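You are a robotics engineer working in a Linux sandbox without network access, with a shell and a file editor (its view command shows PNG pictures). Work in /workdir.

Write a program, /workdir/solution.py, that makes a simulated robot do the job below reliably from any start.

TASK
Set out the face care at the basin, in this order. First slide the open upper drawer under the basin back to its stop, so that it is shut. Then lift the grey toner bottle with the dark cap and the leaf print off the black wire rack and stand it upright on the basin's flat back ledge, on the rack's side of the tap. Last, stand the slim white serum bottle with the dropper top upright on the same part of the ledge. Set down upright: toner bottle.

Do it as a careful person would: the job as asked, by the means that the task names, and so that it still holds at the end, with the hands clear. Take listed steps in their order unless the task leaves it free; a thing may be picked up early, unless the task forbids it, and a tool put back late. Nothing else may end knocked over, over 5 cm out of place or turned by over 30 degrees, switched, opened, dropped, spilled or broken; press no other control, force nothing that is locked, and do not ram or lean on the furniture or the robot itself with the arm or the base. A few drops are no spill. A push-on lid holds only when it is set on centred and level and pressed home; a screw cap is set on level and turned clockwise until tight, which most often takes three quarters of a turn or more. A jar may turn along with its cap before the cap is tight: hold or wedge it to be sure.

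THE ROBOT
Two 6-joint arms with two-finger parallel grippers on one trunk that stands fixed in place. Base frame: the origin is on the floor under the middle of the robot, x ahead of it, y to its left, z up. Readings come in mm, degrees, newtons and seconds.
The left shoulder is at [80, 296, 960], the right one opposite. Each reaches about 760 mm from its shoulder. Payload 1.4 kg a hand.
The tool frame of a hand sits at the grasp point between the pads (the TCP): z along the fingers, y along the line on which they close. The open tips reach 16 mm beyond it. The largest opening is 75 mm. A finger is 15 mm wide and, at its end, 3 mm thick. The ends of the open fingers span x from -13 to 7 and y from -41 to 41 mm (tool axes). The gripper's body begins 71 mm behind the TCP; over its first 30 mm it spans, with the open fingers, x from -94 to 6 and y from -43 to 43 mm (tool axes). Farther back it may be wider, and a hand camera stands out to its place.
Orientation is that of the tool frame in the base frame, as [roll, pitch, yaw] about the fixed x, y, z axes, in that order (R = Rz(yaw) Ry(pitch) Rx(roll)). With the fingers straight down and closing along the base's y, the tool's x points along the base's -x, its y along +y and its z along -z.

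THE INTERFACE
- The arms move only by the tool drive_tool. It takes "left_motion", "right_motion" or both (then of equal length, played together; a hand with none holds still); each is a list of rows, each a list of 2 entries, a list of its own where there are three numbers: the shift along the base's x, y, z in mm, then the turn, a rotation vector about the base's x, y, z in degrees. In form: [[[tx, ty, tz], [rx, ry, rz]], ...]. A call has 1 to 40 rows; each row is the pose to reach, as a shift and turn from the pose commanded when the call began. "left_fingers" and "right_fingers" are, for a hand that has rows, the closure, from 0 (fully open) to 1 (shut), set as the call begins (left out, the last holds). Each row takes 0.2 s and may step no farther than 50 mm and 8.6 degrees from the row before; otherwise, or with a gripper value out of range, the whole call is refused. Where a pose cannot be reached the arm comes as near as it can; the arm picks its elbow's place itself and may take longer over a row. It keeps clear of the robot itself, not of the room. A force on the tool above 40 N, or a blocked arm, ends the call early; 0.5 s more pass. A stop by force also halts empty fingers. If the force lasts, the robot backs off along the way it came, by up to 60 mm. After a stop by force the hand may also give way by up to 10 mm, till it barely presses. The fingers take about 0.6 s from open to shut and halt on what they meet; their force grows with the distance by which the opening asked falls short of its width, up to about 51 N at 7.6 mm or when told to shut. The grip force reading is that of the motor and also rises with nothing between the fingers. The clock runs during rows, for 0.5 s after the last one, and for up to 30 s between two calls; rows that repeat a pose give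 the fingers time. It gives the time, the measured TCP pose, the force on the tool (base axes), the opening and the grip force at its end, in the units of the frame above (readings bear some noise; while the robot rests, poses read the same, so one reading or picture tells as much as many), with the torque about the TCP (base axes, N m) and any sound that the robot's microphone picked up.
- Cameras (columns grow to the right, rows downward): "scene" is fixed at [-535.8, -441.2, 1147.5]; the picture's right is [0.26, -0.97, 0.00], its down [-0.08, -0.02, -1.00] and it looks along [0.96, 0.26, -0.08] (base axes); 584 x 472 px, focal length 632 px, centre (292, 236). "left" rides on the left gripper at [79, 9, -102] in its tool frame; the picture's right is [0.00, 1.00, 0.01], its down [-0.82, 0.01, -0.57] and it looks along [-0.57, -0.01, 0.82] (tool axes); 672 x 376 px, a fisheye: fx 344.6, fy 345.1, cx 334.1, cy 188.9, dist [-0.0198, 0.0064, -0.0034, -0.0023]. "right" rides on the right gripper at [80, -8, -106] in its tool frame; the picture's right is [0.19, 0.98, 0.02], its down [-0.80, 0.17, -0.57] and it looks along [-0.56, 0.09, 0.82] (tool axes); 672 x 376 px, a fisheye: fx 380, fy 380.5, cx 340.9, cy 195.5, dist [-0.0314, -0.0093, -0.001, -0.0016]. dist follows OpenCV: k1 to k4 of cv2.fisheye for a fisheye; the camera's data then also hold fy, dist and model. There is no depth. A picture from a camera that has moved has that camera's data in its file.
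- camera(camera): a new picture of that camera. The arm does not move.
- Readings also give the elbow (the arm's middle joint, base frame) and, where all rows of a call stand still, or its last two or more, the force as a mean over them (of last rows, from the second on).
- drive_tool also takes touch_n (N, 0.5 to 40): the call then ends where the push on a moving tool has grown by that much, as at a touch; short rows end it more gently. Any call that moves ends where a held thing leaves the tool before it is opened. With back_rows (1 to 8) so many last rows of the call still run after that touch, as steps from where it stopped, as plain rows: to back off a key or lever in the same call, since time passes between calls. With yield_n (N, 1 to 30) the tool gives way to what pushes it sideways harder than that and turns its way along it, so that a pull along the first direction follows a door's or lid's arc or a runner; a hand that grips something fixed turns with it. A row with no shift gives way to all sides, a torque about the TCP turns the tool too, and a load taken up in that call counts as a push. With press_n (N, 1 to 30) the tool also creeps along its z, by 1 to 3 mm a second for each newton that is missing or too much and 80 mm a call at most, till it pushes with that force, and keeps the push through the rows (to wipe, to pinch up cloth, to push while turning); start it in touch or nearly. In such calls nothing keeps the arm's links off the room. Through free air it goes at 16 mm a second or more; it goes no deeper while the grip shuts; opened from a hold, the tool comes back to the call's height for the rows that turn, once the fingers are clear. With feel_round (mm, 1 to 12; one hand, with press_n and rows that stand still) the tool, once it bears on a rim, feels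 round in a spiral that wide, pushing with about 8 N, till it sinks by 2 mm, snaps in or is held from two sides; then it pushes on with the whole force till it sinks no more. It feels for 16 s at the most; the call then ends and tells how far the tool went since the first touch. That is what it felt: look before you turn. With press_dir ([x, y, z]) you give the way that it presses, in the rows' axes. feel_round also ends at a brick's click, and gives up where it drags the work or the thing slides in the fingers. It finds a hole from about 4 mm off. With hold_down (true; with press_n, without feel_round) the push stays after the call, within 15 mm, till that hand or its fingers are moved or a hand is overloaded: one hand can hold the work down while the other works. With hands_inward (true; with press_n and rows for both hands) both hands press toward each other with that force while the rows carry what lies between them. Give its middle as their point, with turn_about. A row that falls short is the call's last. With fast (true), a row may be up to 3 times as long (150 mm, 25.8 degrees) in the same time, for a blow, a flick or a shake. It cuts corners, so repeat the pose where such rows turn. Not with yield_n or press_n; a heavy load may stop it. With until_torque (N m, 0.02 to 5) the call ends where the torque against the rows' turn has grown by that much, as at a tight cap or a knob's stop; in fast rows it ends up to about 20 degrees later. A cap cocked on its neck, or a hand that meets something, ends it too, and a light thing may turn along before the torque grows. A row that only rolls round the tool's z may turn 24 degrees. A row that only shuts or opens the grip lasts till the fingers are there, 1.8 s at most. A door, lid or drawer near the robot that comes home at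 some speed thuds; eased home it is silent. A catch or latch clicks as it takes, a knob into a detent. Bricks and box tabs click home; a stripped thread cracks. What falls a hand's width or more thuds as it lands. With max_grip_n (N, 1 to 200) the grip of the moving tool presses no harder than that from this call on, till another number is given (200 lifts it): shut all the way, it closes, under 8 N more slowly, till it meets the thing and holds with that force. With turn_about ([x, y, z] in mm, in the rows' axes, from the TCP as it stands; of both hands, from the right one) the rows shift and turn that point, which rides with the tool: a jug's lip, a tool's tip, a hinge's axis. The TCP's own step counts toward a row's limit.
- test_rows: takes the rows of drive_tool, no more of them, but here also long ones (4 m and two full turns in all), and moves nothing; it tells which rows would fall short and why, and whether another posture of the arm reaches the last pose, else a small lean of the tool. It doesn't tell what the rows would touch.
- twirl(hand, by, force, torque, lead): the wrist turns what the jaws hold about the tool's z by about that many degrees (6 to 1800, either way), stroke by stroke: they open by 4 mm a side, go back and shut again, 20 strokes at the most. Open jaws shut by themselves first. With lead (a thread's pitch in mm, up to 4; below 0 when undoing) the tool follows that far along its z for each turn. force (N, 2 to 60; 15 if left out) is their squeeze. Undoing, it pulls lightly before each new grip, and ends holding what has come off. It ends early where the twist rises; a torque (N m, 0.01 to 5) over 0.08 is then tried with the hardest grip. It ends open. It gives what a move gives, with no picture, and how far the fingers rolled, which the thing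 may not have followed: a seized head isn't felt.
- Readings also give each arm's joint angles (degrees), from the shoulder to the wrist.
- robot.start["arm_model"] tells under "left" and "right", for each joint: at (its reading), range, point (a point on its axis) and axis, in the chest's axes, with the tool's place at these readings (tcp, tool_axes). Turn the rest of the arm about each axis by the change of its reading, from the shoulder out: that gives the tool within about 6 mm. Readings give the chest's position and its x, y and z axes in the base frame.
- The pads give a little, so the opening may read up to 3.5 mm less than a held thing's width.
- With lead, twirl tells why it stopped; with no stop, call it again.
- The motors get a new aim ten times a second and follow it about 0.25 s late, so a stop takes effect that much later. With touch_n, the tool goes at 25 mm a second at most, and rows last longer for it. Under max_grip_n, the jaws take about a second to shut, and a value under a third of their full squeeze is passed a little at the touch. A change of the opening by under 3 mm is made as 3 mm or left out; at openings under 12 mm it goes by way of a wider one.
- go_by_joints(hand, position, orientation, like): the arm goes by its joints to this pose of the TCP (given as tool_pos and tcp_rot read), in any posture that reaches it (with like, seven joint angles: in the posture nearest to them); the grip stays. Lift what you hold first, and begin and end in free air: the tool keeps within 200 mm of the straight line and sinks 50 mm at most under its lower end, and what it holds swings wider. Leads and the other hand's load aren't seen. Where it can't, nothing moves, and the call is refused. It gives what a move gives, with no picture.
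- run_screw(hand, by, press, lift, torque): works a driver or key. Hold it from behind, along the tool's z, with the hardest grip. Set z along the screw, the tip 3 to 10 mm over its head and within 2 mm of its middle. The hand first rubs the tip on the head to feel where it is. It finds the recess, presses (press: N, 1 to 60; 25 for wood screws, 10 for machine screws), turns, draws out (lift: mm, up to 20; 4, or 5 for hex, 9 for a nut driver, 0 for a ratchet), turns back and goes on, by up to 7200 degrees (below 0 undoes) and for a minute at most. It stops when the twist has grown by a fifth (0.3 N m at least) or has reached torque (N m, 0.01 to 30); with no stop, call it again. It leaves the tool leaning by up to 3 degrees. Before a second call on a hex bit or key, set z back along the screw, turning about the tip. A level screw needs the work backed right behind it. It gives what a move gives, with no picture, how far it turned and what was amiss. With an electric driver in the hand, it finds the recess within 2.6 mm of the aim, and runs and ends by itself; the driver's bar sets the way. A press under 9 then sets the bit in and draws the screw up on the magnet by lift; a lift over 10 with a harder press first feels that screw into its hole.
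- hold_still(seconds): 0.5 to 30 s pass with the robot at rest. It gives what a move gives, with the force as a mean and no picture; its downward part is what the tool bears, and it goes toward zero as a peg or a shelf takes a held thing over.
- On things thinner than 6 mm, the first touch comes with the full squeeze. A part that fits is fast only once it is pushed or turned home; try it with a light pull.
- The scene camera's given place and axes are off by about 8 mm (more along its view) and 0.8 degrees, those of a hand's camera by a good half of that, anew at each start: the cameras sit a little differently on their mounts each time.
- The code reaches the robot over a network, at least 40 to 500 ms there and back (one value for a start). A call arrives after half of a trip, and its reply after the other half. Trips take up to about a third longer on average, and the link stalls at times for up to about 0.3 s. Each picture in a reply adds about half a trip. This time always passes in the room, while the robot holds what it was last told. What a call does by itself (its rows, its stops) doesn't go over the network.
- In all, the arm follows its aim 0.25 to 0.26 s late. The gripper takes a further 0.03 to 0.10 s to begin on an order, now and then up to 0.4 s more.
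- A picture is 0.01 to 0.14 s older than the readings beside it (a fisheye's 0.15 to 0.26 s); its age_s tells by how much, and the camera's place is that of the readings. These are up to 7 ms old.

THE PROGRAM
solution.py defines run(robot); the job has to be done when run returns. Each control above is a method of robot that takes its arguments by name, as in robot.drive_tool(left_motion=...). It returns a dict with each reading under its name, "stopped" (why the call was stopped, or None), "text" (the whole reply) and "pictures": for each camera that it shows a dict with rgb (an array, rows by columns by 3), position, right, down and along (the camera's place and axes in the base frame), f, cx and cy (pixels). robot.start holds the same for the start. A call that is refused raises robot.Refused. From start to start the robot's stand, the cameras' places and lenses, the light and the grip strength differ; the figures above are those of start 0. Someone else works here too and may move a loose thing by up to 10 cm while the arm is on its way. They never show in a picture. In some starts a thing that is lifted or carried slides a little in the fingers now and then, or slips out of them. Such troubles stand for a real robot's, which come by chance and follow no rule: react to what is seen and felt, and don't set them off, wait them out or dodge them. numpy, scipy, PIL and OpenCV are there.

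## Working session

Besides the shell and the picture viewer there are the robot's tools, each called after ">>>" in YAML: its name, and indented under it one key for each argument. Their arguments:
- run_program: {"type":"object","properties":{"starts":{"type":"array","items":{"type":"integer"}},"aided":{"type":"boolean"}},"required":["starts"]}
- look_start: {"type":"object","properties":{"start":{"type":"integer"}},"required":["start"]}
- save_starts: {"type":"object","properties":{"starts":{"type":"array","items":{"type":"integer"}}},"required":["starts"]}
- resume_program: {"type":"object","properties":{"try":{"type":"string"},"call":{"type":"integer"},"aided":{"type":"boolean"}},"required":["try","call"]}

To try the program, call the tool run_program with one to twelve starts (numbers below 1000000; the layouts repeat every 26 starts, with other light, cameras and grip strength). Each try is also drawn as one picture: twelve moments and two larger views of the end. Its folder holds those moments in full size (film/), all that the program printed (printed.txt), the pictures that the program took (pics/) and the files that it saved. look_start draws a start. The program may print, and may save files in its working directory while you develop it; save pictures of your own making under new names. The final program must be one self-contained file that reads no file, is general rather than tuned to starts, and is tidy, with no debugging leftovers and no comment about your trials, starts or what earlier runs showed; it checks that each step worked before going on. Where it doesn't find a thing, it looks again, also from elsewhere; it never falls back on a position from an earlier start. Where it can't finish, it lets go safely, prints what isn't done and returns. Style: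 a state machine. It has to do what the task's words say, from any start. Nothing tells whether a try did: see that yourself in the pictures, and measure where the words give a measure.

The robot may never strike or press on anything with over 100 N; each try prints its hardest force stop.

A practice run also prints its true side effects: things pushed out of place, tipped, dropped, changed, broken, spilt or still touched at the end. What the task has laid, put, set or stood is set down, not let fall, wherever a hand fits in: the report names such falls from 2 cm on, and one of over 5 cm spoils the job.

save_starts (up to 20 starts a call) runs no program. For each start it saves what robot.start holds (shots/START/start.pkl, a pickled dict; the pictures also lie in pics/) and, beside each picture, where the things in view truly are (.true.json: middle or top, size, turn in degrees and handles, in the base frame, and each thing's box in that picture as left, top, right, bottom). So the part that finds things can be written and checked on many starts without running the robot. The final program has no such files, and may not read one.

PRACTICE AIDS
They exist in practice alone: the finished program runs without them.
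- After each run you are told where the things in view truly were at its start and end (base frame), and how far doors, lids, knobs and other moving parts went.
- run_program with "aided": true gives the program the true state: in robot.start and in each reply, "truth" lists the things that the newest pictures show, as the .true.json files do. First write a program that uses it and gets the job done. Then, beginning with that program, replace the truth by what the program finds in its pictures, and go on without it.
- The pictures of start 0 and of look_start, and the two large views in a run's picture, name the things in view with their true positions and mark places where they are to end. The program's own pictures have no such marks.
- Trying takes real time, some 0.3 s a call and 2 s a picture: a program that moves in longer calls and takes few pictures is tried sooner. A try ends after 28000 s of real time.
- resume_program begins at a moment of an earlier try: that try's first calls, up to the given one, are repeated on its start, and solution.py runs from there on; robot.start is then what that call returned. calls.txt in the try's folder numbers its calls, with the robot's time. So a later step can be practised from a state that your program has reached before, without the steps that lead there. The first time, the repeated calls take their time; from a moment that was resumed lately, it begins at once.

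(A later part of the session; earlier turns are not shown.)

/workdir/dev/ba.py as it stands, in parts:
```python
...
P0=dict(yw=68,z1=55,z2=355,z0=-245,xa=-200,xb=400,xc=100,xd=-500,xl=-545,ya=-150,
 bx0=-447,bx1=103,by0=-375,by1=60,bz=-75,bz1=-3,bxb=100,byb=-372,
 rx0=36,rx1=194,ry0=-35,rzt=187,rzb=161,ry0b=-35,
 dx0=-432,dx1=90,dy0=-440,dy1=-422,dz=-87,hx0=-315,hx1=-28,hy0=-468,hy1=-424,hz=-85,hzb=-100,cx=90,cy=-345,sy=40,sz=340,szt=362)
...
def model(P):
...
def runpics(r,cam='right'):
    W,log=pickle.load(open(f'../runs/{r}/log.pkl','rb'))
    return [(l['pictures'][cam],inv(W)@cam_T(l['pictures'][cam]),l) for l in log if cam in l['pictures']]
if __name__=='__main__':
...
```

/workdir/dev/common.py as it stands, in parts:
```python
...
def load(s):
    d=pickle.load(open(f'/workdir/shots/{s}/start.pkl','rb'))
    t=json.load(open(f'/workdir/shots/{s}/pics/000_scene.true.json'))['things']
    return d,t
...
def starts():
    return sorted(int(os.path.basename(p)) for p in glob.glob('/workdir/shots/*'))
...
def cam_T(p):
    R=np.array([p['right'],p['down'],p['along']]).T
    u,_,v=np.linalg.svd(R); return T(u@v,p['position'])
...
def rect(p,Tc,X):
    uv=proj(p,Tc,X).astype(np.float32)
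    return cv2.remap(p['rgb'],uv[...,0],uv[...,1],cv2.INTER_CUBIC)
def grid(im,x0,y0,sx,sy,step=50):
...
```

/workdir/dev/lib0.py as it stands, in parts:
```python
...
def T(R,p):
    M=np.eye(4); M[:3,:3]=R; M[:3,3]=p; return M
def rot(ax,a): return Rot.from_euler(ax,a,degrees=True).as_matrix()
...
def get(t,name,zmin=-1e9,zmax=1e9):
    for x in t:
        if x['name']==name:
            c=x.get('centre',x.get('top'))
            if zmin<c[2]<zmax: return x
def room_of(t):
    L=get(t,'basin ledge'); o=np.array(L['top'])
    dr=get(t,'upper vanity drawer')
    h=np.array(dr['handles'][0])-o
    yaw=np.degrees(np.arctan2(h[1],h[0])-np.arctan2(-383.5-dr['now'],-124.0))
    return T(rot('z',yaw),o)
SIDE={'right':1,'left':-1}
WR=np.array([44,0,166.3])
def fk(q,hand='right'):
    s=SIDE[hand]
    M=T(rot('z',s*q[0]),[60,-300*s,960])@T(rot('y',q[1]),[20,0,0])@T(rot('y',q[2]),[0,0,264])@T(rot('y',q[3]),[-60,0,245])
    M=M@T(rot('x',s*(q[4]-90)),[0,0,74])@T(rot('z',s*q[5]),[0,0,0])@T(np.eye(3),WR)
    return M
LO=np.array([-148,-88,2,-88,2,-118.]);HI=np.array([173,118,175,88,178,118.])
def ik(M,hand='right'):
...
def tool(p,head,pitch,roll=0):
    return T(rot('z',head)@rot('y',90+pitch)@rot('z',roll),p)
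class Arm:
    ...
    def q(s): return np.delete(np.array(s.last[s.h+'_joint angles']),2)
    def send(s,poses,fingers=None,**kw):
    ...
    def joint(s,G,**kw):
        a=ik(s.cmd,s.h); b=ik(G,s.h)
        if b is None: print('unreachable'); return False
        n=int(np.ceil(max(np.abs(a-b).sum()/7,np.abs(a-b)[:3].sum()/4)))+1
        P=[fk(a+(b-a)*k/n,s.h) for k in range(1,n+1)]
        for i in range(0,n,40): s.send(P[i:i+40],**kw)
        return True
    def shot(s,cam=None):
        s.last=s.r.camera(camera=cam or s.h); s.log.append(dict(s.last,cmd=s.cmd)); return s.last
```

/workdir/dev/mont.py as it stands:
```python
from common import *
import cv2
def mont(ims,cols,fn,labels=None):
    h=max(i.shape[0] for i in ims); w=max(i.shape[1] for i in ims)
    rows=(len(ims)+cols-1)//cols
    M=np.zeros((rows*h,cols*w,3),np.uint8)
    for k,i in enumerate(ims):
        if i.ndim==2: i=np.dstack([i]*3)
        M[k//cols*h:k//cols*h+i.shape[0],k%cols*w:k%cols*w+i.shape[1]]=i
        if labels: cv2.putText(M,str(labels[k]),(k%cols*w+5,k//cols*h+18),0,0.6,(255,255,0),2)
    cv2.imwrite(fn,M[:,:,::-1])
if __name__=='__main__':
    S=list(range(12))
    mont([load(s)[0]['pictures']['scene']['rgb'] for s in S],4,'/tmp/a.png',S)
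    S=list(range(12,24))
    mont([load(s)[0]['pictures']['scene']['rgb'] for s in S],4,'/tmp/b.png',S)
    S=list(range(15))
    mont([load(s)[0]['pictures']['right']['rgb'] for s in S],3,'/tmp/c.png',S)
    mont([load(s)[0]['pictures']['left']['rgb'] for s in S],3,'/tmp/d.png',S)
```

View /tmp/a.png

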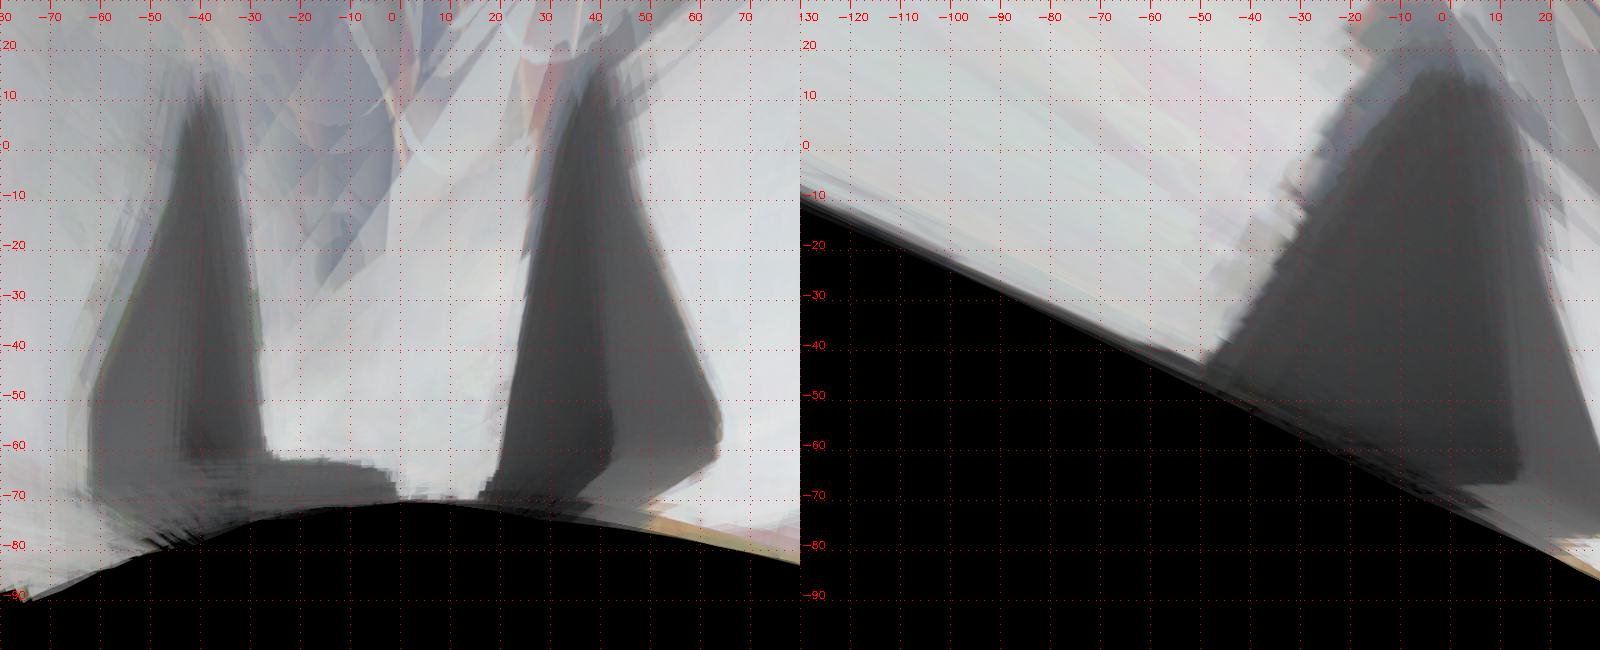

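```bash
cd /workdir/dev; cat > vis0.py <<'E'
import numpy as np, cv2
from scipy.spatial.transform import Rotation as Rot
inv=np.linalg.inv
def frame(R,p):
    M=np.eye(4); M[:3,:3]=R; M[:3,3]=p; return M
def nudge(v): return frame(Rot.from_rotvec(v[3:],degrees=True).as_matrix(),v[:3])
def diff(A,B):
    M=inv(A)@B
    return np.r_[M[:3,3],Rot.from_matrix(M[:3,:3]).as_rotvec(degrees=True)]
def into(M,X): return (X-M[:3,3])@M[:3,:3]
def unit(v): return v/(np.linalg.norm(v,axis=-1,keepdims=True)+1e-9)
class Edges:
    def __init__(s,L,step=8,counts=None):
        P=[];D=[];B=[];W=[];I=[];s.counts=[]
        for i,(n,k,a,b,w) in enumerate(L):
            c=counts[i] if counts else max(2,int(np.linalg.norm(a-b)/step)); s.counts.append(c)
            P.append(a+np.outer((np.arange(c)+.5)/c,b-a)); D+=[unit(b-a)]*c
            B+=[w if k=='edge' else (0,0,0)]*c; W+=[0 if k=='edge' else w]*c; I+=[i]*c
        s.P=np.vstack(P); s.D=np.array(D); s.B=np.array(B,float); s.W=np.array(W,float); s.I=np.array(I)
def finger_mask(view,mount,gap,grow=15):
    m=np.zeros(view.gray.shape,np.uint8)
    polys=[[(-5,s*gap/2,15),(5,s*(gap/2+3),15),(6,s*(gap/2+10),-12),(7,s*(gap/2+25),-48),(7,s*(gap/2+26),-72),(-70,s*gap/2,-72)] for s in (1,-1)]
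    polys.append([(7,-60,-62),(7,45,-62),(7,45,-100),(7,-60,-100)])
    for p in polys:
        p=np.array(p,float); X=np.vstack([np.linspace(a,b,8) for a,b in zip(p,np.roll(p,-1,0))])
        cv2.fillPoly(m,[view.pixel(into(mount,X)).round().astype(np.int32)],1)
    return cv2.dilate(m,cv2.getStructuringElement(cv2.MORPH_ELLIPSE,(2*grow+1,)*2))>0
class View:
    def __init__(s,p):
        s.p=p; s.rgb=p['rgb']; s.f=p['f']
        s.gray=np.log(s.rgb.astype(np.float32).mean(2)+12)
        s.free=np.ones(s.gray.shape,bool); s.free[:4]=s.free[-4:]=False; s.free[:,:4]=s.free[:,-4:]=False
        s._dist=None; s._maps={}
    def pixel(s,X):
        p=s.p; x,y,z=X[...,0],X[...,1],X[...,2]
        if 'dist' in p:
            r=np.hypot(x,y)+1e-6; th=np.arctan2(r,z); k=p['dist']; t2=np.minimum(th,1.25)**2
            g=th*(1+t2*(k[0]+t2*(k[1]+t2*(k[2]+t2*k[3]))))/r
        else: g=1/np.maximum(z,1e-2)
        return np.stack([p['cx']+p['f']*g*x,p['cy']+p.get('fy',p['f'])*g*y],-1)
    def cells(s,uv):
        h,w=s.gray.shape
        return np.clip(uv[...,1]+.5,0,h-1).astype(int),np.clip(uv[...,0]+.5,0,w-1).astype(int)
    def sample(s,uv,im=None):
        uv=uv.astype(np.float32)
        return cv2.remap(s.gray if im is None else im,uv.reshape(len(uv),-1,2),None,cv2.INTER_LINEAR,borderMode=cv2.BORDER_REPLICATE).reshape(uv.shape[:-1]+(() if im is None else im.shape[2:]))
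    def distances(s):
        if s._dist is None:
            yy,xx=np.mgrid[-8:9,-8:9]; R=[];S=[]
            for a in np.arange(12)*np.pi/12:
                n=xx*np.cos(a)+yy*np.sin(a); t=-xx*np.sin(a)+yy*np.cos(a)
                def at(o):
                    k=np.exp(-(n-o)**2/(2*.6**2)-t**2/(2*3.**2)); return cv2.filter2D(s.gray,-1,(k/k.sum()).astype(np.float32))
                c,l,r,ll,rr=at(0),at(-2),at(2),at(-5),at(5)
                R.append(np.maximum(np.minimum(l,r)-c,np.minimum(ll,rr)-c-.25)); S.append(r-l)
            R=np.array(R);S=np.array(S); top=np.abs(S).max(0); peak=cv2.dilate(top,np.ones((3,3)))
            found=np.concatenate([(R>.03)&(R>.7*R.max(0)),(S>.1)&(S>.92*peak),(-S>.1)&(-S>.92*peak)])&s.free
            s.found=found
            s._dist=np.array([cv2.distanceTransform((~f).astype(np.uint8),cv2.DIST_L2,3) for f in found])
        return s._dist
    def maps(s,tol):
        if tol not in s._maps:
            G=np.maximum(0,1-s.distances()/tol); k=int(4*tol+21)
            s._maps[tol]=np.array([g-cv2.blur(g,(k,k)) for g in G])*s.free
        return s._maps[tol]
    def score(s,E,Rs,ps,tol):
        M=s.maps(tol); out=[]
        P,D,B=(a.astype(np.float32) for a in (E.P,E.D,E.B))
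        for i in range(0,len(Rs),2000):
            R=Rs[i:i+2000].astype(np.float32); V=P-ps[i:i+2000,None].astype(np.float32); X=V@R
            uv=s.pixel(X); t=s.pixel(X+D@R)-uv
            sign=np.einsum('hnk,nk->hn',V,np.cross(D,B))<0
            k=np.rint(np.arctan2(t[...,0],-t[...,1])*12/np.pi).astype(int)
            k=np.where(E.W>0,k%12,12+(k+12*sign)%24)
            wt=np.minimum(1,np.hypot(t[...,0],t[...,1])*np.linalg.norm(V,axis=-1)/s.f)
            out.append((M[(k,)+s.cells(uv)]*wt).sum(1))
        return np.concatenate(out)
    def search(s,E,pose,sig,rng,n=3000,tols=(12,12,6,6,3)):
        C=np.zeros((1,6)); sp=np.array(sig,float)
        for i,tol in enumerate(tols):
            V=np.vstack([C,C[rng.integers(len(C),size=n)]+rng.normal(size=(n,6))*sp*.5**i])
            sc=s.score(E,pose[:3,:3]@Rot.from_rotvec(V[:,3:],degrees=True).as_matrix(),pose[:3,3]+V[:,:3]@pose[:3,:3].T,tol)-.2*((V/sig)**2).sum(1)
            C=V[np.argsort(-sc)[:20]]
        return pose@nudge(C[0]),sc.max()
    def measure(s,E,pose,reach):
        X=into(pose,E.P); uv=s.pixel(X)
        t=s.pixel(into(pose,E.P+E.D))-uv; dist=np.linalg.norm(X,axis=1)
        idx=np.flatnonzero(s.free[s.cells(uv)]&(np.linalg.norm(t,axis=1)*dist/s.f>.25))
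        if len(idx)==0: return idx,uv[idx],uv[idx],np.zeros(0),0
        uv=uv[idx]; t=unit(t[idx]); n=np.c_[-t[:,1],t[:,0]]
        sign=np.sign(np.einsum('nk,nk->n',(E.P-pose[:3,3]),np.cross(E.D,E.B)))[idx]
        line=E.W[idx]>0; half=np.where(line,E.W[idx]*s.f/dist[idx]/2,0)
        o=np.arange(-reach,reach+.1,.5)
        def prof(extra):
            g=uv[:,None,None]+(o[None,:]+extra[:,None])[:,:,None,None]*n[:,None,None]+np.arange(-3,4,1.5)[None,None,:,None]*t[:,None,None]
            return s.sample(g).mean(2)
        a,b,c,d=prof(-half-1.5),prof(-np.maximum(half-1.2,0)),prof(np.maximum(half-1.2,0)),prof(half+1.5)
        lo=np.minimum(a-b,d-c)
        resp=np.where(line[:,None],np.minimum((a-b+d-c)/2,2*lo),(np.exp(d)-np.exp(a))*sign[:,None]/np.exp(d).mean(1,keepdims=True)*.5)
        pk=(resp[:,1:-1]>=resp[:,:-2])&(resp[:,1:-1]>resp[:,2:])
        sc=np.where(pk,resp[:,1:-1],-1)*np.exp(-.5*(o[1:-1]/reach)**2)
        j=sc.argmax(1)+1; r=np.arange(len(j)); y0,y1,y2=resp[r,j-1],resp[r,j],resp[r,j+1]
        ok=sc.max(1)>.025
        off=o[j]+.25*(y0-y2)/np.minimum(y0-2*y1+y2,-1e-9)
        return idx[ok],(uv+off[:,None]*n)[ok],n[ok],np.minimum(1,y1/.1)[ok],len(idx)
    def fit(s,E,pose,prior,sig,reaches=(6,4,3,2),noise=1.):
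        for reach in reaches:
            idx,tg,n,w,seen=s.measure(E,pose,reach)
            res=lambda M:((s.pixel(into(M,E.P[idx]))-tg)*n).sum(1)
            for it in range(4):
                r=res(pose); J=np.array([(res(pose@nudge(e*.01))-r)*100 for e in np.eye(6)]).T
                ww=w/(1+(r/(reach*.3))**2)**2/noise**2
                H=J.T@(J*ww[:,None])+np.diag(1/np.square(sig))
                pose=pose@nudge(-np.linalg.solve(H,J.T@(ww*r)+diff(prior,pose)/np.square(sig)))
        r=res(pose)
        return pose,int((np.abs(r)<1).sum()),seen,H
E
cat > ba2.py <<'E'
from ba import *
from vis0 import *
import sys,time
rng=np.random.default_rng(0)
def tool_of(l,h='right'): return T(Rot.from_euler('xyz',l[h+'_tcp_rot'],degrees=True).as_matrix(),l[h+'_tool_pos'])
def items(runs,scenes):
    out=[]
    for s in scenes:
        d,t=load(s); p=d['pictures']['scene']
        out.append(dict(n=f's{s}',v=View(p),prior=inv(room_of(t))@cam_T(p),sig=[7,7,12,.7,.7,.7]))
    for r in runs:
        for i,(p,M,l) in enumerate(runpics(r)):
            if i==0: continue
            v=View(p); v.free&=~finger_mask(v,inv(tool_of(l))@cam_T(p),l['right_finger_gap'])
            out.append(dict(n=f'{r}_{i}',v=v,prior=M,sig=[8,8,8,2.5,2.5,2.5],l=l))
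    return out
def bundle(its,model,P,free,reach,step=8,psig=30):
    E=Edges(model(P),step); dP=[]
    for k in free:
        Q=dict(P); Q[k]+=1; dP.append(Edges(model(Q),step,E.counts).P-E.P)
    ms=[it['v'].measure(E,it['pose'],reach) for it in its]
    X=E.P.copy()
    for rep in range(4):
        A=np.eye(len(free))/psig**2; g=np.zeros(len(free)); keep=[]; allr=[];alli=[]
        for it,(idx,tg,n,w,seen) in zip(its,ms):
            res=lambda M,Y:((it['v'].pixel(into(M,Y[idx]))-tg)*n).sum(1)
            M=it['pose']; r=res(M,X); allr.append(r); alli.append(E.I[idx])
            Jc=np.array([(res(M@nudge(e*.01),X)-r)*100 for e in np.eye(6)]).T
            Jp=np.array([(res(M,X+d*.01)-r)*100 for d in dP]).T
            ww=w/(1+(r/(reach*.3))**2)**(2 if reach<5 else 1); S=1/np.square(it['sig'])
            Hc=inv(Jc.T@(Jc*ww[:,None])+np.diag(S)); gc=Jc.T@(ww*r)+diff(it['prior'],M)*S
            B=Jp.T@(Jc*ww[:,None])
            A+=Jp.T@(Jp*ww[:,None])-B@Hc@B.T; g+=Jp.T@(ww*r)-B@Hc@gc; keep.append((Hc,gc,B))
        dp=-np.linalg.solve(A,g)
        for k,d,e in zip(free,dp,dP): P[k]+=float(d); X=X+e*d
        for it,(Hc,gc,B) in zip(its,keep): it['pose']=it['pose']@nudge(-Hc@(gc+B.T@dp))
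    r=np.concatenate(allr); I=np.concatenate(alli)
    return r,I,np.sqrt(np.diag(inv(A)))
if __name__=='__main__':
    its=items(['004_start0','004_start10'],starts()); P=dict(P0)
    E=Edges(model(P),20); t0=time.time()
    for it in its:
        it['pose'],sc=it['v'].search(E,it['prior'],it['sig'],rng,n=1500); it['v']._maps={}; it['v']._dist=None; it['v'].found=None
    print(time.time()-t0)
    for reach in (8,8,6,6,4,4,3,2):
        r,I,sd=bundle(its,model,P,list(P),reach)
        print(reach,len(r),np.median(np.abs(r)))
    print({k:(round(P[k],1),round(float(s),1)) for k,s in zip(P,sd)})
    for i,l in enumerate(model(P)): print(l[0],(I==i).sum(),round(np.median(np.abs(r[I==i])),2),end='; ')
    json.dump(P,open('P.json','w')); pickle.dump({it['n']:it['pose'] for it in its},open('poses.pkl','wb'))
    E=Edges(model(P),8); print()
    for it in its:
        M,a,b,H=it['v'].fit(E,it['pose'],it['prior'],it['sig'])
        print(it['n'],a,b,diff(it['prior'],M),np.sqrt(np.diag(inv(H)))[:3])
E
python3 ba2.py
```

```text
Traceback (most recent call last):
  File "/workdir/dev/ba2.py", line 40, in <module>
    its=items(['004_start0','004_start10'],starts()); P=dict(P0)
  File "/workdir/dev/ba2.py", line 14, in items
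    v=View(p); v.free&=~finger_mask(v,inv(tool_of(l))@cam_T(p),l['right_finger_gap'])
                                          ~~~~~~~^^^
  File "/workdir/dev/ba2.py", line 5, in tool_of
    def tool_of(l,h='right'): return T(Rot.from_euler('xyz',l[h+'_tcp_rot'],degrees=True).as_matrix(),l[h+'_tool_pos'])
                                                            ~^^^^^^^^^^^^^^
KeyError: 'right_tcp_rot'
```

```bash
cd /workdir/dev; python3 - <<'E'
from ba import *
v=runpics('004_start0'); l=v[1][2]; print(l.keys(), l['text'], l['truth'][:3])
E
python3 - <<'E'
s=open('/workdir/dev/ba.py').read()
s=s.replace("""    return [(l['pictures'][cam]""","""    for i in range(1,len(log)): log[i]={**log[i-1],**log[i]}
    return [(l['pictures'][cam]""")
open('/workdir/dev/ba.py','w').write(s)
s=open('/workdir/dev/lib0.py').read()
s=s.replace("s.last=s.r.camera(camera=cam or s.h);","s.last={**s.last,**s.r.camera(camera=cam or s.h)};")
open('/workdir/dev/lib0.py','w').write(s)
E
python3 ba2.py
```

```text
dict_keys(['stopped', 'text', 'taken', 'truth', 'pictures', 'cmd']) taken [{'name': 'upper vanity drawer', 'centre': [488.0, -54.0, 599.0], 'handles': [[362.0, 14.0, 754.0]], 'moves': 'slides', 'axis': [-0.66, 0.75, 0.0], 'now': 80.0, 'shut_open': [0.0, 290.0]}, {'name': 'face toner bottle', 'centre': [536.0, -504.0, 1071.0], 'size': [41.0, 41.0, 119.0], 'yaw': -159.0, 'tilt': 0, 'foot_top_z': [1011.0, 1130.0]}, {'name': 'basin ledge', 'top': [573.0, -417.0, 847.0], 'size': [160.0, 90.0], 'yaw': -139.0}]
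45.062843799591064
8 23322 0.33415065299003727
8 23604 0.345351883024539
6 22985 0.2971718943268753
6 22584 0.2925997714990668
4 21443 0.23940540302938837
4 21110 0.23653569342690178
3 20220 0.21041499751755133
2 18930 0.17579778851365058
{'yw': (76.5, 1.5), 'z1': (51.1, 1.3), 'z2': (352.0, 1.1), 'z0': (-250.4, 1.7), 'xa': (-200.7, 1.5), 'xb': (402.0, 1.3), 'xc': (100.6, 1.3), 'xd': (-502.2, 2.0), 'xl': (-554.5, 2.1), 'ya': (-127.2, 1.5), 'bx0': (-453.8, 1.9), 'bx1': (-176.4, 18.9), 'by0': (-444.1, 29.9), 'by1': (72.1, 1.5), 'bz': (-74.3, 1.4), 'bz1': (-4.6, 1.3), 'bxb': (94.2, 1.3), 'byb': (-361.7, 1.1), 'rx0': (32.3, 1.3), 'rx1': (186.3, 1.2), 'ry0': (-15.7, 1.4), 'rzt': (184.5, 1.2), 'rzb': (159.9, 1.2), 'ry0b': (-35.0, 30.0), 'dx0': (-432.0, 30.0), 'dx1': (90.0, 30.0), 'dy0': (-440.0, 30.0), 'dy1': (-422.0, 30.0), 'dz': (-87.0, 30.0), 'hx0': (-315.6, 1.7), 'hx1': (-12.9, 1.4), 'hy0': (-457.8, 1.1), 'hy1': (-414.0, 1.1), 'hz': (-89.9, 1.4), 'hzb': (-105.6, 1.5), 'cx': (90.0, 30.0), 'cy': (-345.0, 30.0), 'sy': (40.0, 30.0), 'sz': (340.0, 30.0), 'szt': (362.0, 30.0)}
h1 3858 0.11; h2 845 0.15; h0 354 0.23; va 1350 0.11; vb 583 0.2; vc 155 0.23; vd 157 0.13; corner 1105 0.09; l1 1327 0.12; l2 1066 0.16; la 67 0.93; rtf 618 0.33; rbf 513 0.61; rts 128 0.54; rbs 125 0.73; rts 151 0.49; rbs 123 0.81; bl 1457 0.22; bb 835 0.48; br 1085 0.21; bf 942 0.23; hb 987 0.29; hf 853 0.24; hl 140 0.33; hr 106 0.29; 
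s0 349 607 [ 1.9 -0.7  5.1  0.5 -0.  -0.9] [3.4 1.4 0.7]
s1 410 644 [-8.3 -5.7 -3.5  0.1 -0.5  0.5] [3.2 2.  1.4]
s2 591 783 [ 3.7 -2.2  7.1 -0.2 -0.9  0.2] [2.  1.7 0.6]
s3 555 691 [ 2.3 -0.8 17.4 -0.2 -0.6  1.6] [1.8 1.4 0.7]
s4 350 508 [-9.1  1.4  5.3 -0.3  0.3  0.6] [1.7 1.2 0.9]
s5 392 618 [ 1.1  4.1 -1.4  0.  -0.1 -0.7] [2.5 1.5 0.7]
s6 566 712 [ 1.8  3.2 -6.   0.1 -0.2  0.4] [1.9 1.5 0.7]
s7 548 726 [ 2.5  5.4 -3.1  0.6  0.1  0.6] [2.4 2.6 0.8]
s8 411 664 [ -3.8   5.4 -11.7  -0.4   0.   -0.2] [3.  1.6 1.1]
s9 633 778 [ 6.5  5.5  8.   0.7 -1.4  0.4] [2.5 2.3 0.7]
s10 604 755 [ 6.6 -8.4  1.3  0.6  0.  -0.2] [2.  1.6 0.6]
s11 339 626 [ 0.9 -2.1 13.7 -0.7 -0.  -0.6] [2.3 1.2 0.8]
s12 393 617 [10.8  2.6 10.5 -0.5 -0.3 -0.9] [1.7 1.3 0.7]
s13 558 783 [-0.3  1.9  0.7 -0.3 -0.3 -0.1] [2.3 1.9 0.6]
s14 439 648 [  4.5   7.7 -10.7  -0.2   1.   -0.1] [2.1 1.1 1. ]
s15 569 783 [ 3.4 10.2 -0.5  0.4 -0.4  0.3] [1.8 2.  0.6]
s16 365 783 [-1.  -7.1 -7.4 -0.5  0.1 -0.2] [5.1 3.8 2.7]
s17 287 618 [ -6.2   6.1 -13.2   0.   -0.2  -0.4] [3.2 1.6 1.7]
s18 581 783 [-0.6  1.4 -8.5 -1.5  0.5 -0.3] [2.2 1.5 1.3]
s19 298 512 [-11.7   3.2  -5.2   0.2  -1.    0.5] [1.9 1.4 1.4]
s20 389 622 [ 9.8  7.4 16.3 -1.1 -0.5  0.6] [2.8 1.4 0.7]
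s21 560 762 [  3.3  13.4 -11.    0.4  -0.4  -0.4] [2.9 2.1 0.9]
s22 365 622 [-0.5  0.2 -5.3  0.3 -0.1  0.4] [2.7 1.2 0.7]
s23 375 626 [ 5.3 -0.2  8.8  0.8  0.6  0.7] [3.  1.5 0.9]
s24 413 623 [-0.3 -2.9  8.5  0.1  0.6 -0.5] [1.8 1.1 0.7]
s25 416 620 [ 2.9 -0.3  5.6  0.2 -0.8 -0. ] [1.9 1.3 0.7]
s26 393 618 [-1.6  9.5 -7.   0.2 -1.   0.5] [2.1 1.5 0.8]
s27 533 761 [-1.2 -3.5  3.5 -0.4  0.6  0.1] [1.7 1.4 0.9]
s52 363 618 [ 9.3  5.9 10.  -0.7  0.2 -0.2] [2.6 1.4 0.8]
s53 413 599 [ 6.2 -5.5  0.9 -0.1 -1.1  0.5] [2.8 2.7 1. ]
004_start0_1 337 404 [-0.5  6.4 -5.5 -2.   2.  -1.7] [0.7 0.5 0.6]
004_start0_2 254 299 [-0.6  7.3 -5.3 -1.7  2.  -1. ] [0.6 0.6 0.5]
004_start0_3 173 187 [-1.4  7.  -3.7 -1.8  1.6 -1.2] [0.6 0.7 0.4]
004_start0_4 53 57 [ 6.1  6.4 -1.9 -2.1  0.5 -1.1] [4.5 1.4 1.2]
004_start0_5 42 48 [ 1.3  7.1 -2.1 -1.1  1.2 -1.7] [7.5 1.7 7.6]
004_start0_6 120 133 [-5.2  6.8 -4.5 -2.2  1.5 -2.8] [0.8 0.8 2.8]
004_start0_7 84 84 [ 0.9  5.5 -3.1 -0.1  1.4 -0.6] [5.8 2.6 1.1]
004_start0_8 131 166 [-2.9  7.1 -2.3 -2.   1.4 -1.8] [0.9 0.6 0.3]
004_start0_9 229 274 [-0.6  6.4 -3.1 -1.5  1.8 -1. ] [0.7 0.6 0.5]
004_start0_10 226 277 [-0.9  5.9 -3.  -1.4  1.8 -1.1] [0.7 0.5 0.4]
004_start0_11 152 214 [-1.   6.2 -3.2 -1.5  1.7 -1.3] [0.5 0.5 0.4]
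004_start0_12 193 267 [-2.2  3.8 -3.2 -2.4  1.9 -2.2] [1.5 0.7 0.9]
004_start0_13 165 252 [-3.1  3.9 -0.3 -2.4  1.5 -3.1] [1.8 0.8 0.8]
004_start10_1 333 398 [ 2.3 -1.4  4.7 -1.  -0.7  2.5] [0.6 0.5 0.6]
004_start10_2 144 148 [ 4.5  0.1  4.6 -0.6 -0.8  2.8] [0.8 1.  0.6]
004_start10_3 52 52 [-0.6 -0.1  5.3 -0.5 -0.4  2.7] [7.3 2.7 1.3]
004_start10_4 44 47 [-1.2 -1.6  6.7 -0.8 -0.5  2.8] [7.5 2.3 1. ]
004_start10_5 54 63 [ -6.7   0.6 -13.9  -0.4  -2.1   2.6] [6.7 2.6 1.3]
004_start10_6 54 59 [ 0.5 -1.4  0.7 -1.9 -1.3  2.1] [1.8 1.7 7.7]
004_start10_7 72 77 [ 0.6 -1.8  8.9 -1.4 -0.9  2.7] [4.2 1.  0.4]
004_start10_8 158 194 [ 3.3 -1.   8.  -0.3 -1.2  2.8] [0.8 0.7 0.7]
004_start10_9 194 246 [ 3.6 -1.2  7.3 -0.3 -0.9  2.8] [0.8 0.7 0.4]
004_start10_10 84 115 [ 2.5 -3.9  9.  -0.8 -0.9  2.6] [0.6 0.4 0.4]
004_start10_11 195 246 [-0.4 -2.5  7.8 -1.3 -0.9  2.2] [1.  0.5 0.7]
004_start10_12 156 226 [-3.9 -2.5  7.7 -1.9 -0.9  1.8] [2.  0.8 1. ]
```

```bash
cd /workdir/dev; python3 - <<'E'
from ba import *
poses=pickle.load(open('poses.pkl','rb'))
ims=[]
d,t=load(9); p=d['pictures']['scene']; Tc=room_of(t)@poses['s9']
xs,ys=np.meshgrid(np.arange(-300,700,1.5),np.arange(400,-600,-1.5))
ims.append(grid(rect(p,Tc,np.dstack([xs,ys,0*xs+893])),-300,400,1/1.5,-1/1.5,100))
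d,t=load(27); p=d['pictures']['scene']; Tc=room_of(t)@poses['s27']
ys,zs=np.meshgrid(np.arange(400,-600,-1.5),np.arange(1500,500,-1.5))
ims.append(grid(rect(p,Tc,np.dstack([0*ys-100,ys,zs])),400,1500,-1/1.5,-1/1.5,100))
d,t=load(18); p=d['pictures']['scene']
ys,zs=np.meshgrid(np.arange(-530,130,1.),np.arange(400,-260,-1.))
ims.append(grid(rect(p,poses['s18'],np.dstack([0*ys+92,ys,zs])),-530,400,1,-1,50))
v=runpics('004_start0')
xs,zs=np.meshgrid(np.arange(0,222,1/3),np.arange(362,140,-1/3))
ims.append(grid(rect(v[8][0],poses['004_start0_8'],np.dstack([xs,0*xs-15.7,zs])),0,362,3,-3,20))
xs,zs=np.meshgrid(np.arange(-280,-58,1/3),np.arange(182,-40,-1/3))
ims.append(grid(rect(v[10][0],poses['004_start0_10'],np.dstack([xs,0*xs+1.5,zs])),-280,182,3,-3,20))
d,t=load(10); p=d['pictures']['scene']
xs,ys=np.meshgrid(np.arange(-500,166,1.),np.arange(120,-546,-1.))
im=rect(p,poses['s10'],np.dstack([xs,ys,np.where(ys<-385,-90,0)]))
ims.append(grid(im,-500,120,1,-1,50))
mont([((i/255)**.7*255).astype(np.uint8) for i in ims],3,'/tmp/a.png')
E
```

```text
(no output)
```

View /tmp/a.png

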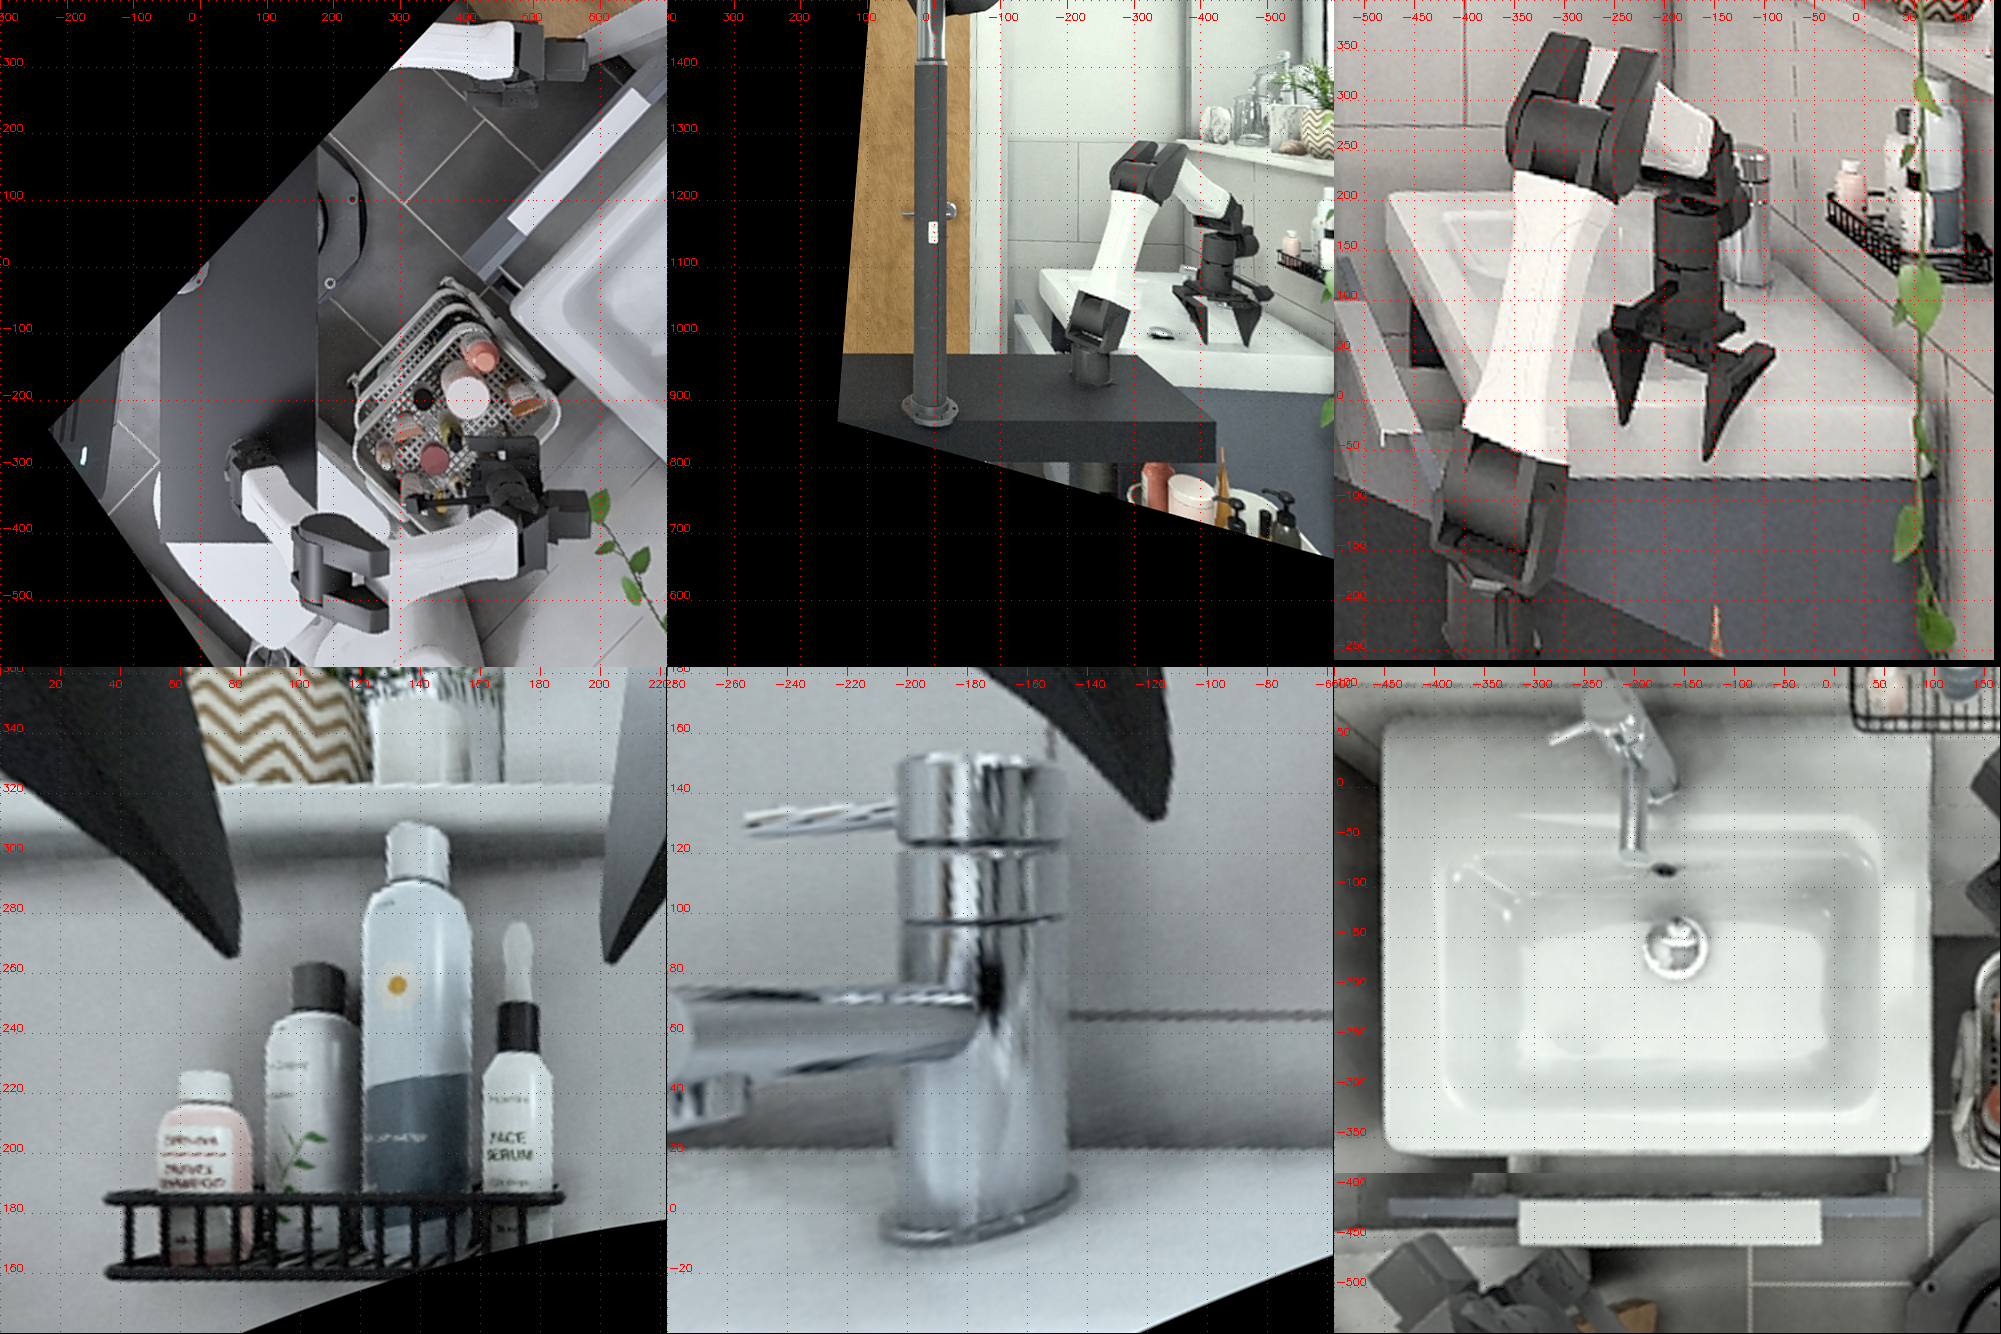

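```bash
cd /workdir/dev; cat > reach.py <<'E'
from common import load,starts
from lib0 import *
for s in range(26):
    d,t=load(s); W=room_of(t); Wi=inv(W)
    J=(Wi@[60,-300,960,1])[:3]
    mic=None
    for s2 in starts():
        if s2%26==s:
            m=get(load(s2)[1],'micellar water bottle')
            if m: mic=(Wi@np.r_[m['centre'],1])[:2]
    out=[]
    for pitch in (-10,0,10,20):
        ok=[h for h in range(50,150,2) if all((q:=ik(W@tool((85,41,z),h,pitch)@T(np.eye(3),[0,0,-5]))) is not None and q[2]>30 for z in (274,))]
        out.append(min(ok) if ok else None)
    print(s,J,'dist',round(np.hypot(85-J[0],41-J[1])),'dir',round(np.degrees(np.arctan2(41-J[1],85-J[0]))),'ledge',round(np.hypot(*J[:2])),'minhead',out,mic)
E
python3 reach.py
```

```text
0 [ 309.9 -425.2  113. ] dist 518 dir 116 ledge 526 minhead [54, 50, 52, 58] [130.6  28.1]
1 [ 249.9 -443.2  104. ] dist 512 dir 109 ledge 509 minhead [50, 50, 50, 50] [127.8  27.6]
2 [ 417.9 -495.5  113. ] dist 631 dir 122 ledge 648 minhead [60, 64, 78, 94] None
3 [ 503.3 -464.   106. ] dist 656 dir 130 ledge 685 minhead [76, 82, 96, None] None
4 [ 559.  -376.5  115. ] dist 632 dir 139 ledge 674 minhead [78, 80, 94, 110] None
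5 [ 269.6 -461.2  116. ] dist 535 dir 110 ledge 534 minhead [50, 50, 50, 54] None
6 [ 448.2 -470.1  113. ] dist 627 dir 125 ledge 650 minhead [64, 66, 80, 96] None
7 [ 315.5 -426.8  106. ] dist 521 dir 116 ledge 531 minhead [54, 50, 52, 60] None
8 [ 434.9 -553.   114. ] dist 689 dir 120 ledge 704 minhead [76, 84, 102, None] None
9 [ 541.  -514.9  117. ] dist 719 dir 129 ledge 747 minhead [98, 108, None, None] None
10 [ 466.3 -415.7  110. ] dist 595 dir 130 ledge 625 minhead [64, 60, 76, 90] [124.4  17.5]
11 [ 413.9 -395.1  117. ] dist 546 dir 127 ledge 572 minhead [62, 58, 64, 74] None
12 [ 367.  -457.1  105. ] dist 572 dir 120 ledge 586 minhead [50, 50, 62, 74] None
13 [ 423.8 -488.2  107. ] dist 628 dir 123 ledge 647 minhead [62, 64, 78, 96] None
14 [ 400.8 -569.8  104. ] dist 688 dir 117 ledge 697 minhead [74, 82, 102, None] None
15 [ 313.  -401.4  101. ] dist 498 dir 117 ledge 509 minhead [56, 50, 52, 58] [127.2  23. ]
16 [ 528.6 -353.6  118. ] dist 594 dir 138 ledge 636 minhead [72, 68, 82, 96] None
17 [ 456.4 -551.8  108. ] dist 700 dir 122 ledge 716 minhead [82, 92, None, None] None
18 [ 452.6 -478.5  115. ] dist 636 dir 125 ledge 659 minhead [64, 68, 82, 100] None
19 [ 518.3 -533.7  107. ] dist 720 dir 127 ledge 744 minhead [96, 110, None, None] None
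20 [ 337.3 -413.8  102. ] dist 520 dir 119 ledge 534 minhead [56, 52, 56, 62] [127.5  24.7]
21 [ 514.7 -397.4  112. ] dist 614 dir 134 ledge 650 minhead [70, 70, 84, 100] [130.9  35.3]
22 [ 380.5 -367.8  107. ] dist 504 dir 126 ledge 529 minhead [66, 58, 60, 66] None
23 [ 298.9 -508.4  110. ] dist 590 dir 111 ledge 590 minhead [50, 50, 56, 68] None
24 [ 372.4 -365.4  114. ] dist 498 dir 125 ledge 522 minhead [66, 58, 60, 64] [130.   29.2]
25 [ 305.8 -497.1  116. ] dist 582 dir 112 ledge 584 minhead [50, 50, 54, 66] None
```

```bash
cd /workdir/dev; cat > col0.py <<'E'
HANDB=np.array([(0,0,10,6),(-8,0,-10,15),(-18,0,-35,25),(-12,24,-66,22),(-12,-24,-66,22),(-62,22,-72,28),(-62,-22,-72,28),(-44,0,-110,32),(-44,0,-160,36),(91,-8,-114,23),(30,-4,-120,10)],float)
def balls(q,hand='right'):
    s=SIDE[hand]
    A=T(rot('z',s*q[0]),[60,-300*s,960])@T(rot('y',q[1]),[20,0,0]); B=A@T(rot('y',q[2]),[0,0,264]); C=B@T(rot('y',q[3]),[-60,0,245])
    M=C@T(rot('x',s*(q[4]-90)),[0,0,74])@T(rot('z',s*q[5]),[0,0,0])@T(np.eye(3),WR)
    out=[]
    for F,b in ((M,HANDB),(C,np.array([(0,0,0,38),(-58,0,74,36)])),(B,np.array([(0,0,0,50),(-60,0,70,35),(-60,0,130,35),(-60,0,190,35)])),(A,np.array([(0,0,130,42),(0,0,200,42)]))):
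        out.append(np.c_[b[:,:3]@F[:3,:3].T+F[:3,3],b[:,3]])
    return np.vstack(out)
def boxd(X,B):
    d=np.maximum(B[None,:,0::2]-X[:,None],X[:,None]-B[None,:,1::2])
    return np.linalg.norm(np.maximum(d,0),axis=2)+np.minimum(d.max(2),0)
BASE=np.array([(-60,175,-415,415,830,893),(-70,70,-70,70,0,830),(-60,10,-35,35,890,1700)],float)
def drawer_plan(W,hand,K=np.array([80,80,80,10,10,10.])):
    Wi=inv(W); out=[]
    for x in (-260,-200,-140,-90,-40,30):
      for h in (60,75,90,105,120,135):
        for p in (10,20,30,40,50,60,70):
          for r in (-90,-45,0,45,90):
            cl=1e9; comp=0
            for op in (110,0,-30):
                y=(-378 if x<-20 else -350)-op
                M=W@tool((x,y,-115),h,p,r)@T(np.eye(3),[0,0,-16 if x>-20 else -5]); q=ik(M,hand)
                if q is None or q[2]<35 or (q<LO+8).any() or (q>HI-8).any(): cl=-1e9; break
                if op<0: continue
                b=balls(q,hand); X=b[:,:3]@Wi[:3,:3].T+Wi[:3,3]
                R=np.array([(-455,98,-366,76,-75,0),(-900,-320,-1500,-500,-900,1200),(130,450,-360,0,-900,-120)],float)
                D=np.array([(-445,88,-350-op,0,-800,-90),(-315,-13,-378-op,0,-106,-90)],float)
                cl=min(cl,(boxd(X,R)-b[:,3:]).min()+10,(boxd(X[3:],D)-b[3:,3:]).min()+10,(boxd(b[:,:3],BASE)-b[:,3:]).min())
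                if op==0:
                    J=np.array([(fk(q+e*.01,hand)[:3,3]-M[:3,3])/np.radians(.01) for e in np.eye(6)]).T/1000
                    defl=Wi[:3,:3]@(J@(J.T@W[:3,1]*-20/K))*1000
            if cl>20: out.append((np.hypot(defl[0],defl[2])+.5*abs(defl[1]),x,h,p,r,round(cl),defl))
    return sorted(out,key=lambda a:a[0])
E
cat > dplan.py <<'E'
from common import load
from lib0 import *
exec(open('col0.py').read())
for s in [0,1,4,5,7,9,14,15,16,19,23,24]:
    d,t=load(s); W=room_of(t)
    for h in ('right','left'):
        o=drawer_plan(W,h); print(s,h,len(o),o[0][1:] if o else None)
E
time python3 dplan.py
```

```text
0 right 30 (-90, 105, 30, -45, 21, array([-27.1, -69.5, -23.3]))
0 left 38 (-140, 75, 30, -90, 30, array([ 32.4, -74.3, -75.7]))
1 right 96 (30, 105, 10, -90, 32, array([-19.3, -21.1, -13.1]))
1 left 0 None
4 right 1 (-40, 135, 20, -45, 25, array([ -36.6, -120.6,   -0.4]))
4 left 166 (-140, 75, 10, -90, 31, array([  5.3, -45.6, -23.5]))
5 right 50 (-140, 105, 20, -90, 40, array([-24.3, -51.1, -13.2]))
5 left 54 (-140, 75, 20, -45, 28, array([ 28.3, -71.8, -88.7]))
7 right 82 (30, 105, 20, -90, 27, array([-23.5, -34.6, -18.8]))
7 left 3 (30, 90, 10, 45, 22, array([-39.7, -49.3, -88.7]))
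9 right 23 (30, 105, 20, -90, 21, array([-28.5, -69.1, -12.7]))
9 left 209 (-140, 75, 10, -90, 36, array([  4.6, -46.4, -42. ]))
14 right 100 (30, 90, 10, -90, 31, array([-14.3, -35. ,  -4.9]))
14 left 245 (-140, 75, 10, -90, 29, array([ 11.7, -41. , -57.5]))
15 right 1 (-260, 135, 40, -45, 21, array([ -30.7, -123.7,  -12.7]))
15 left 0 None
16 right 0 None
16 left 96 (-200, 90, 10, -90, 22, array([  2.3, -35.6, -24.7]))
19 right 34 (30, 105, 10, -90, 32, array([-25. , -59.3,  -3.7]))
19 left 197 (-140, 75, 10, -90, 36, array([ 10.3, -44.6, -44. ]))
23 right 47 (-140, 105, 20, -90, 21, array([-26.1, -53.8, -12.4]))
23 left 35 (-140, 75, 30, -90, 30, array([ 32. , -80.8, -87.8]))
24 right 4 (-90, 120, 40, -45, 23, array([-32.1, -97.8, -15.4]))
24 left 38 (-140, 75, 20, -90, 34, array([ 31.5, -51. , -44.2]))
real	0m12.979s
user	0m13.129s
sys	0m0.040s
```

```bash
cd /workdir/dev; cat > exp2.py <<'E'
def route(a,qb,W,other):
    Wi=inv(W); qa=ik(a.cmd,a.h); rng=np.random.default_rng(0)
    R=np.array([(-455,98,-366,76,-800,0),(-900,-320,-1500,-500,-900,1200),(130,450,-360,0,-900,-120),(-445,88,-430,0,-800,-90),(-315,-13,-458,0,-106,-90),(-1000,1000,30,200,-900,1000),(190,300,-90,80,-200,1000),(30,190,-20,80,155,340),(-250,-150,-120,30,0,150)],float)
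    def cl(q):
        b=balls(q,a.h); X=b[:,:3]@Wi[:3,:3].T+Wi[:3,3]
        return min((boxd(X,R)-b[:,3:]).min(),(boxd(b[:,:3],BASE)-b[:,3:]).min(),(np.linalg.norm(b[:,None,:3]-other[:,:3],axis=2)-b[:,3:]-other[:,3]).min())
    need=min(30,cl(qa)-2,cl(qb)-2); print('need',need)
    ok=lambda p,q:all(cl(x)>=need for x in np.linspace(p,q,20))
    if ok(qa,qb): return [qb]
    for i in range(400):
        v=np.clip((qa+qb)/2+rng.normal(size=6)*min(40,10+i*.3),LO+10,HI-10)
        if v[2]>30 and cl(v)>need and ok(qa,v) and ok(v,qb): return [v,qb]
def run(robot):
    W=room_of(robot.start['truth']); arms={h:Arm(robot,h) for h in SIDE}
    log=[robot.start]
    for a in arms.values(): a.log=log
    try:
        a=arms['right']; G=a.cmd.copy(); G[2,3]+=70; a.line(G)
        a.joint(W@tool((20,-230,150),125,45)); a.shot()
        for f in (.3,.6,1.):
            a.send([a.cmd]*3,fingers=f); a.shot()
        a.joint(W@tool((0,-400,100),170,95)); a.shot()
        plans={h:drawer_plan(W,h) for h in SIDE}
        h='left' if plans['left'] and (len(plans['right'])<60) else 'right'
        _,x,hd,p,r,_,defl=plans[h][0]; print(h,plans[h][0])
        if h=='left': a.joint(W@tool((120,-230,200),125,45))
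        o=arms['left' if h=='right' else 'right']; a=arms[h]
        at=lambda op:W@tool((x,(-378 if x<-20 else -350)-op,-115),hd,p,r)@T(np.eye(3),[0,0,-16 if x>-20 else -5])
        for q in route(a,ik(at(120),h),W,balls(ik(o.cmd,o.h),o.h)): a.joint(fk(q,h),fingers=1.)
        a.shot()
        for op in range(105,-50,-15):
            a.line(at(op),step=5); print('   op',op,'tcp',(inv(W)@a.pose())[:3,3],'F',W[:3,:3].T@a.last[h+'_force'],'drawer',(get(a.last['truth'],'upper vanity drawer') or {}).get('now'))
            if a.last['stopped']: break
        a.shot(); a.shot('scene')
        a.cmd=a.pose() if a.last['stopped'] else a.cmd
        a.line(at(100),step=15); a.shot(); a.shot('scene')
    finally:
        pickle.dump((W,log),open('log.pkl','wb'))
E
cat lib0.py col0.py exp2.py > ../solution.py
```

```text
(no output)
```

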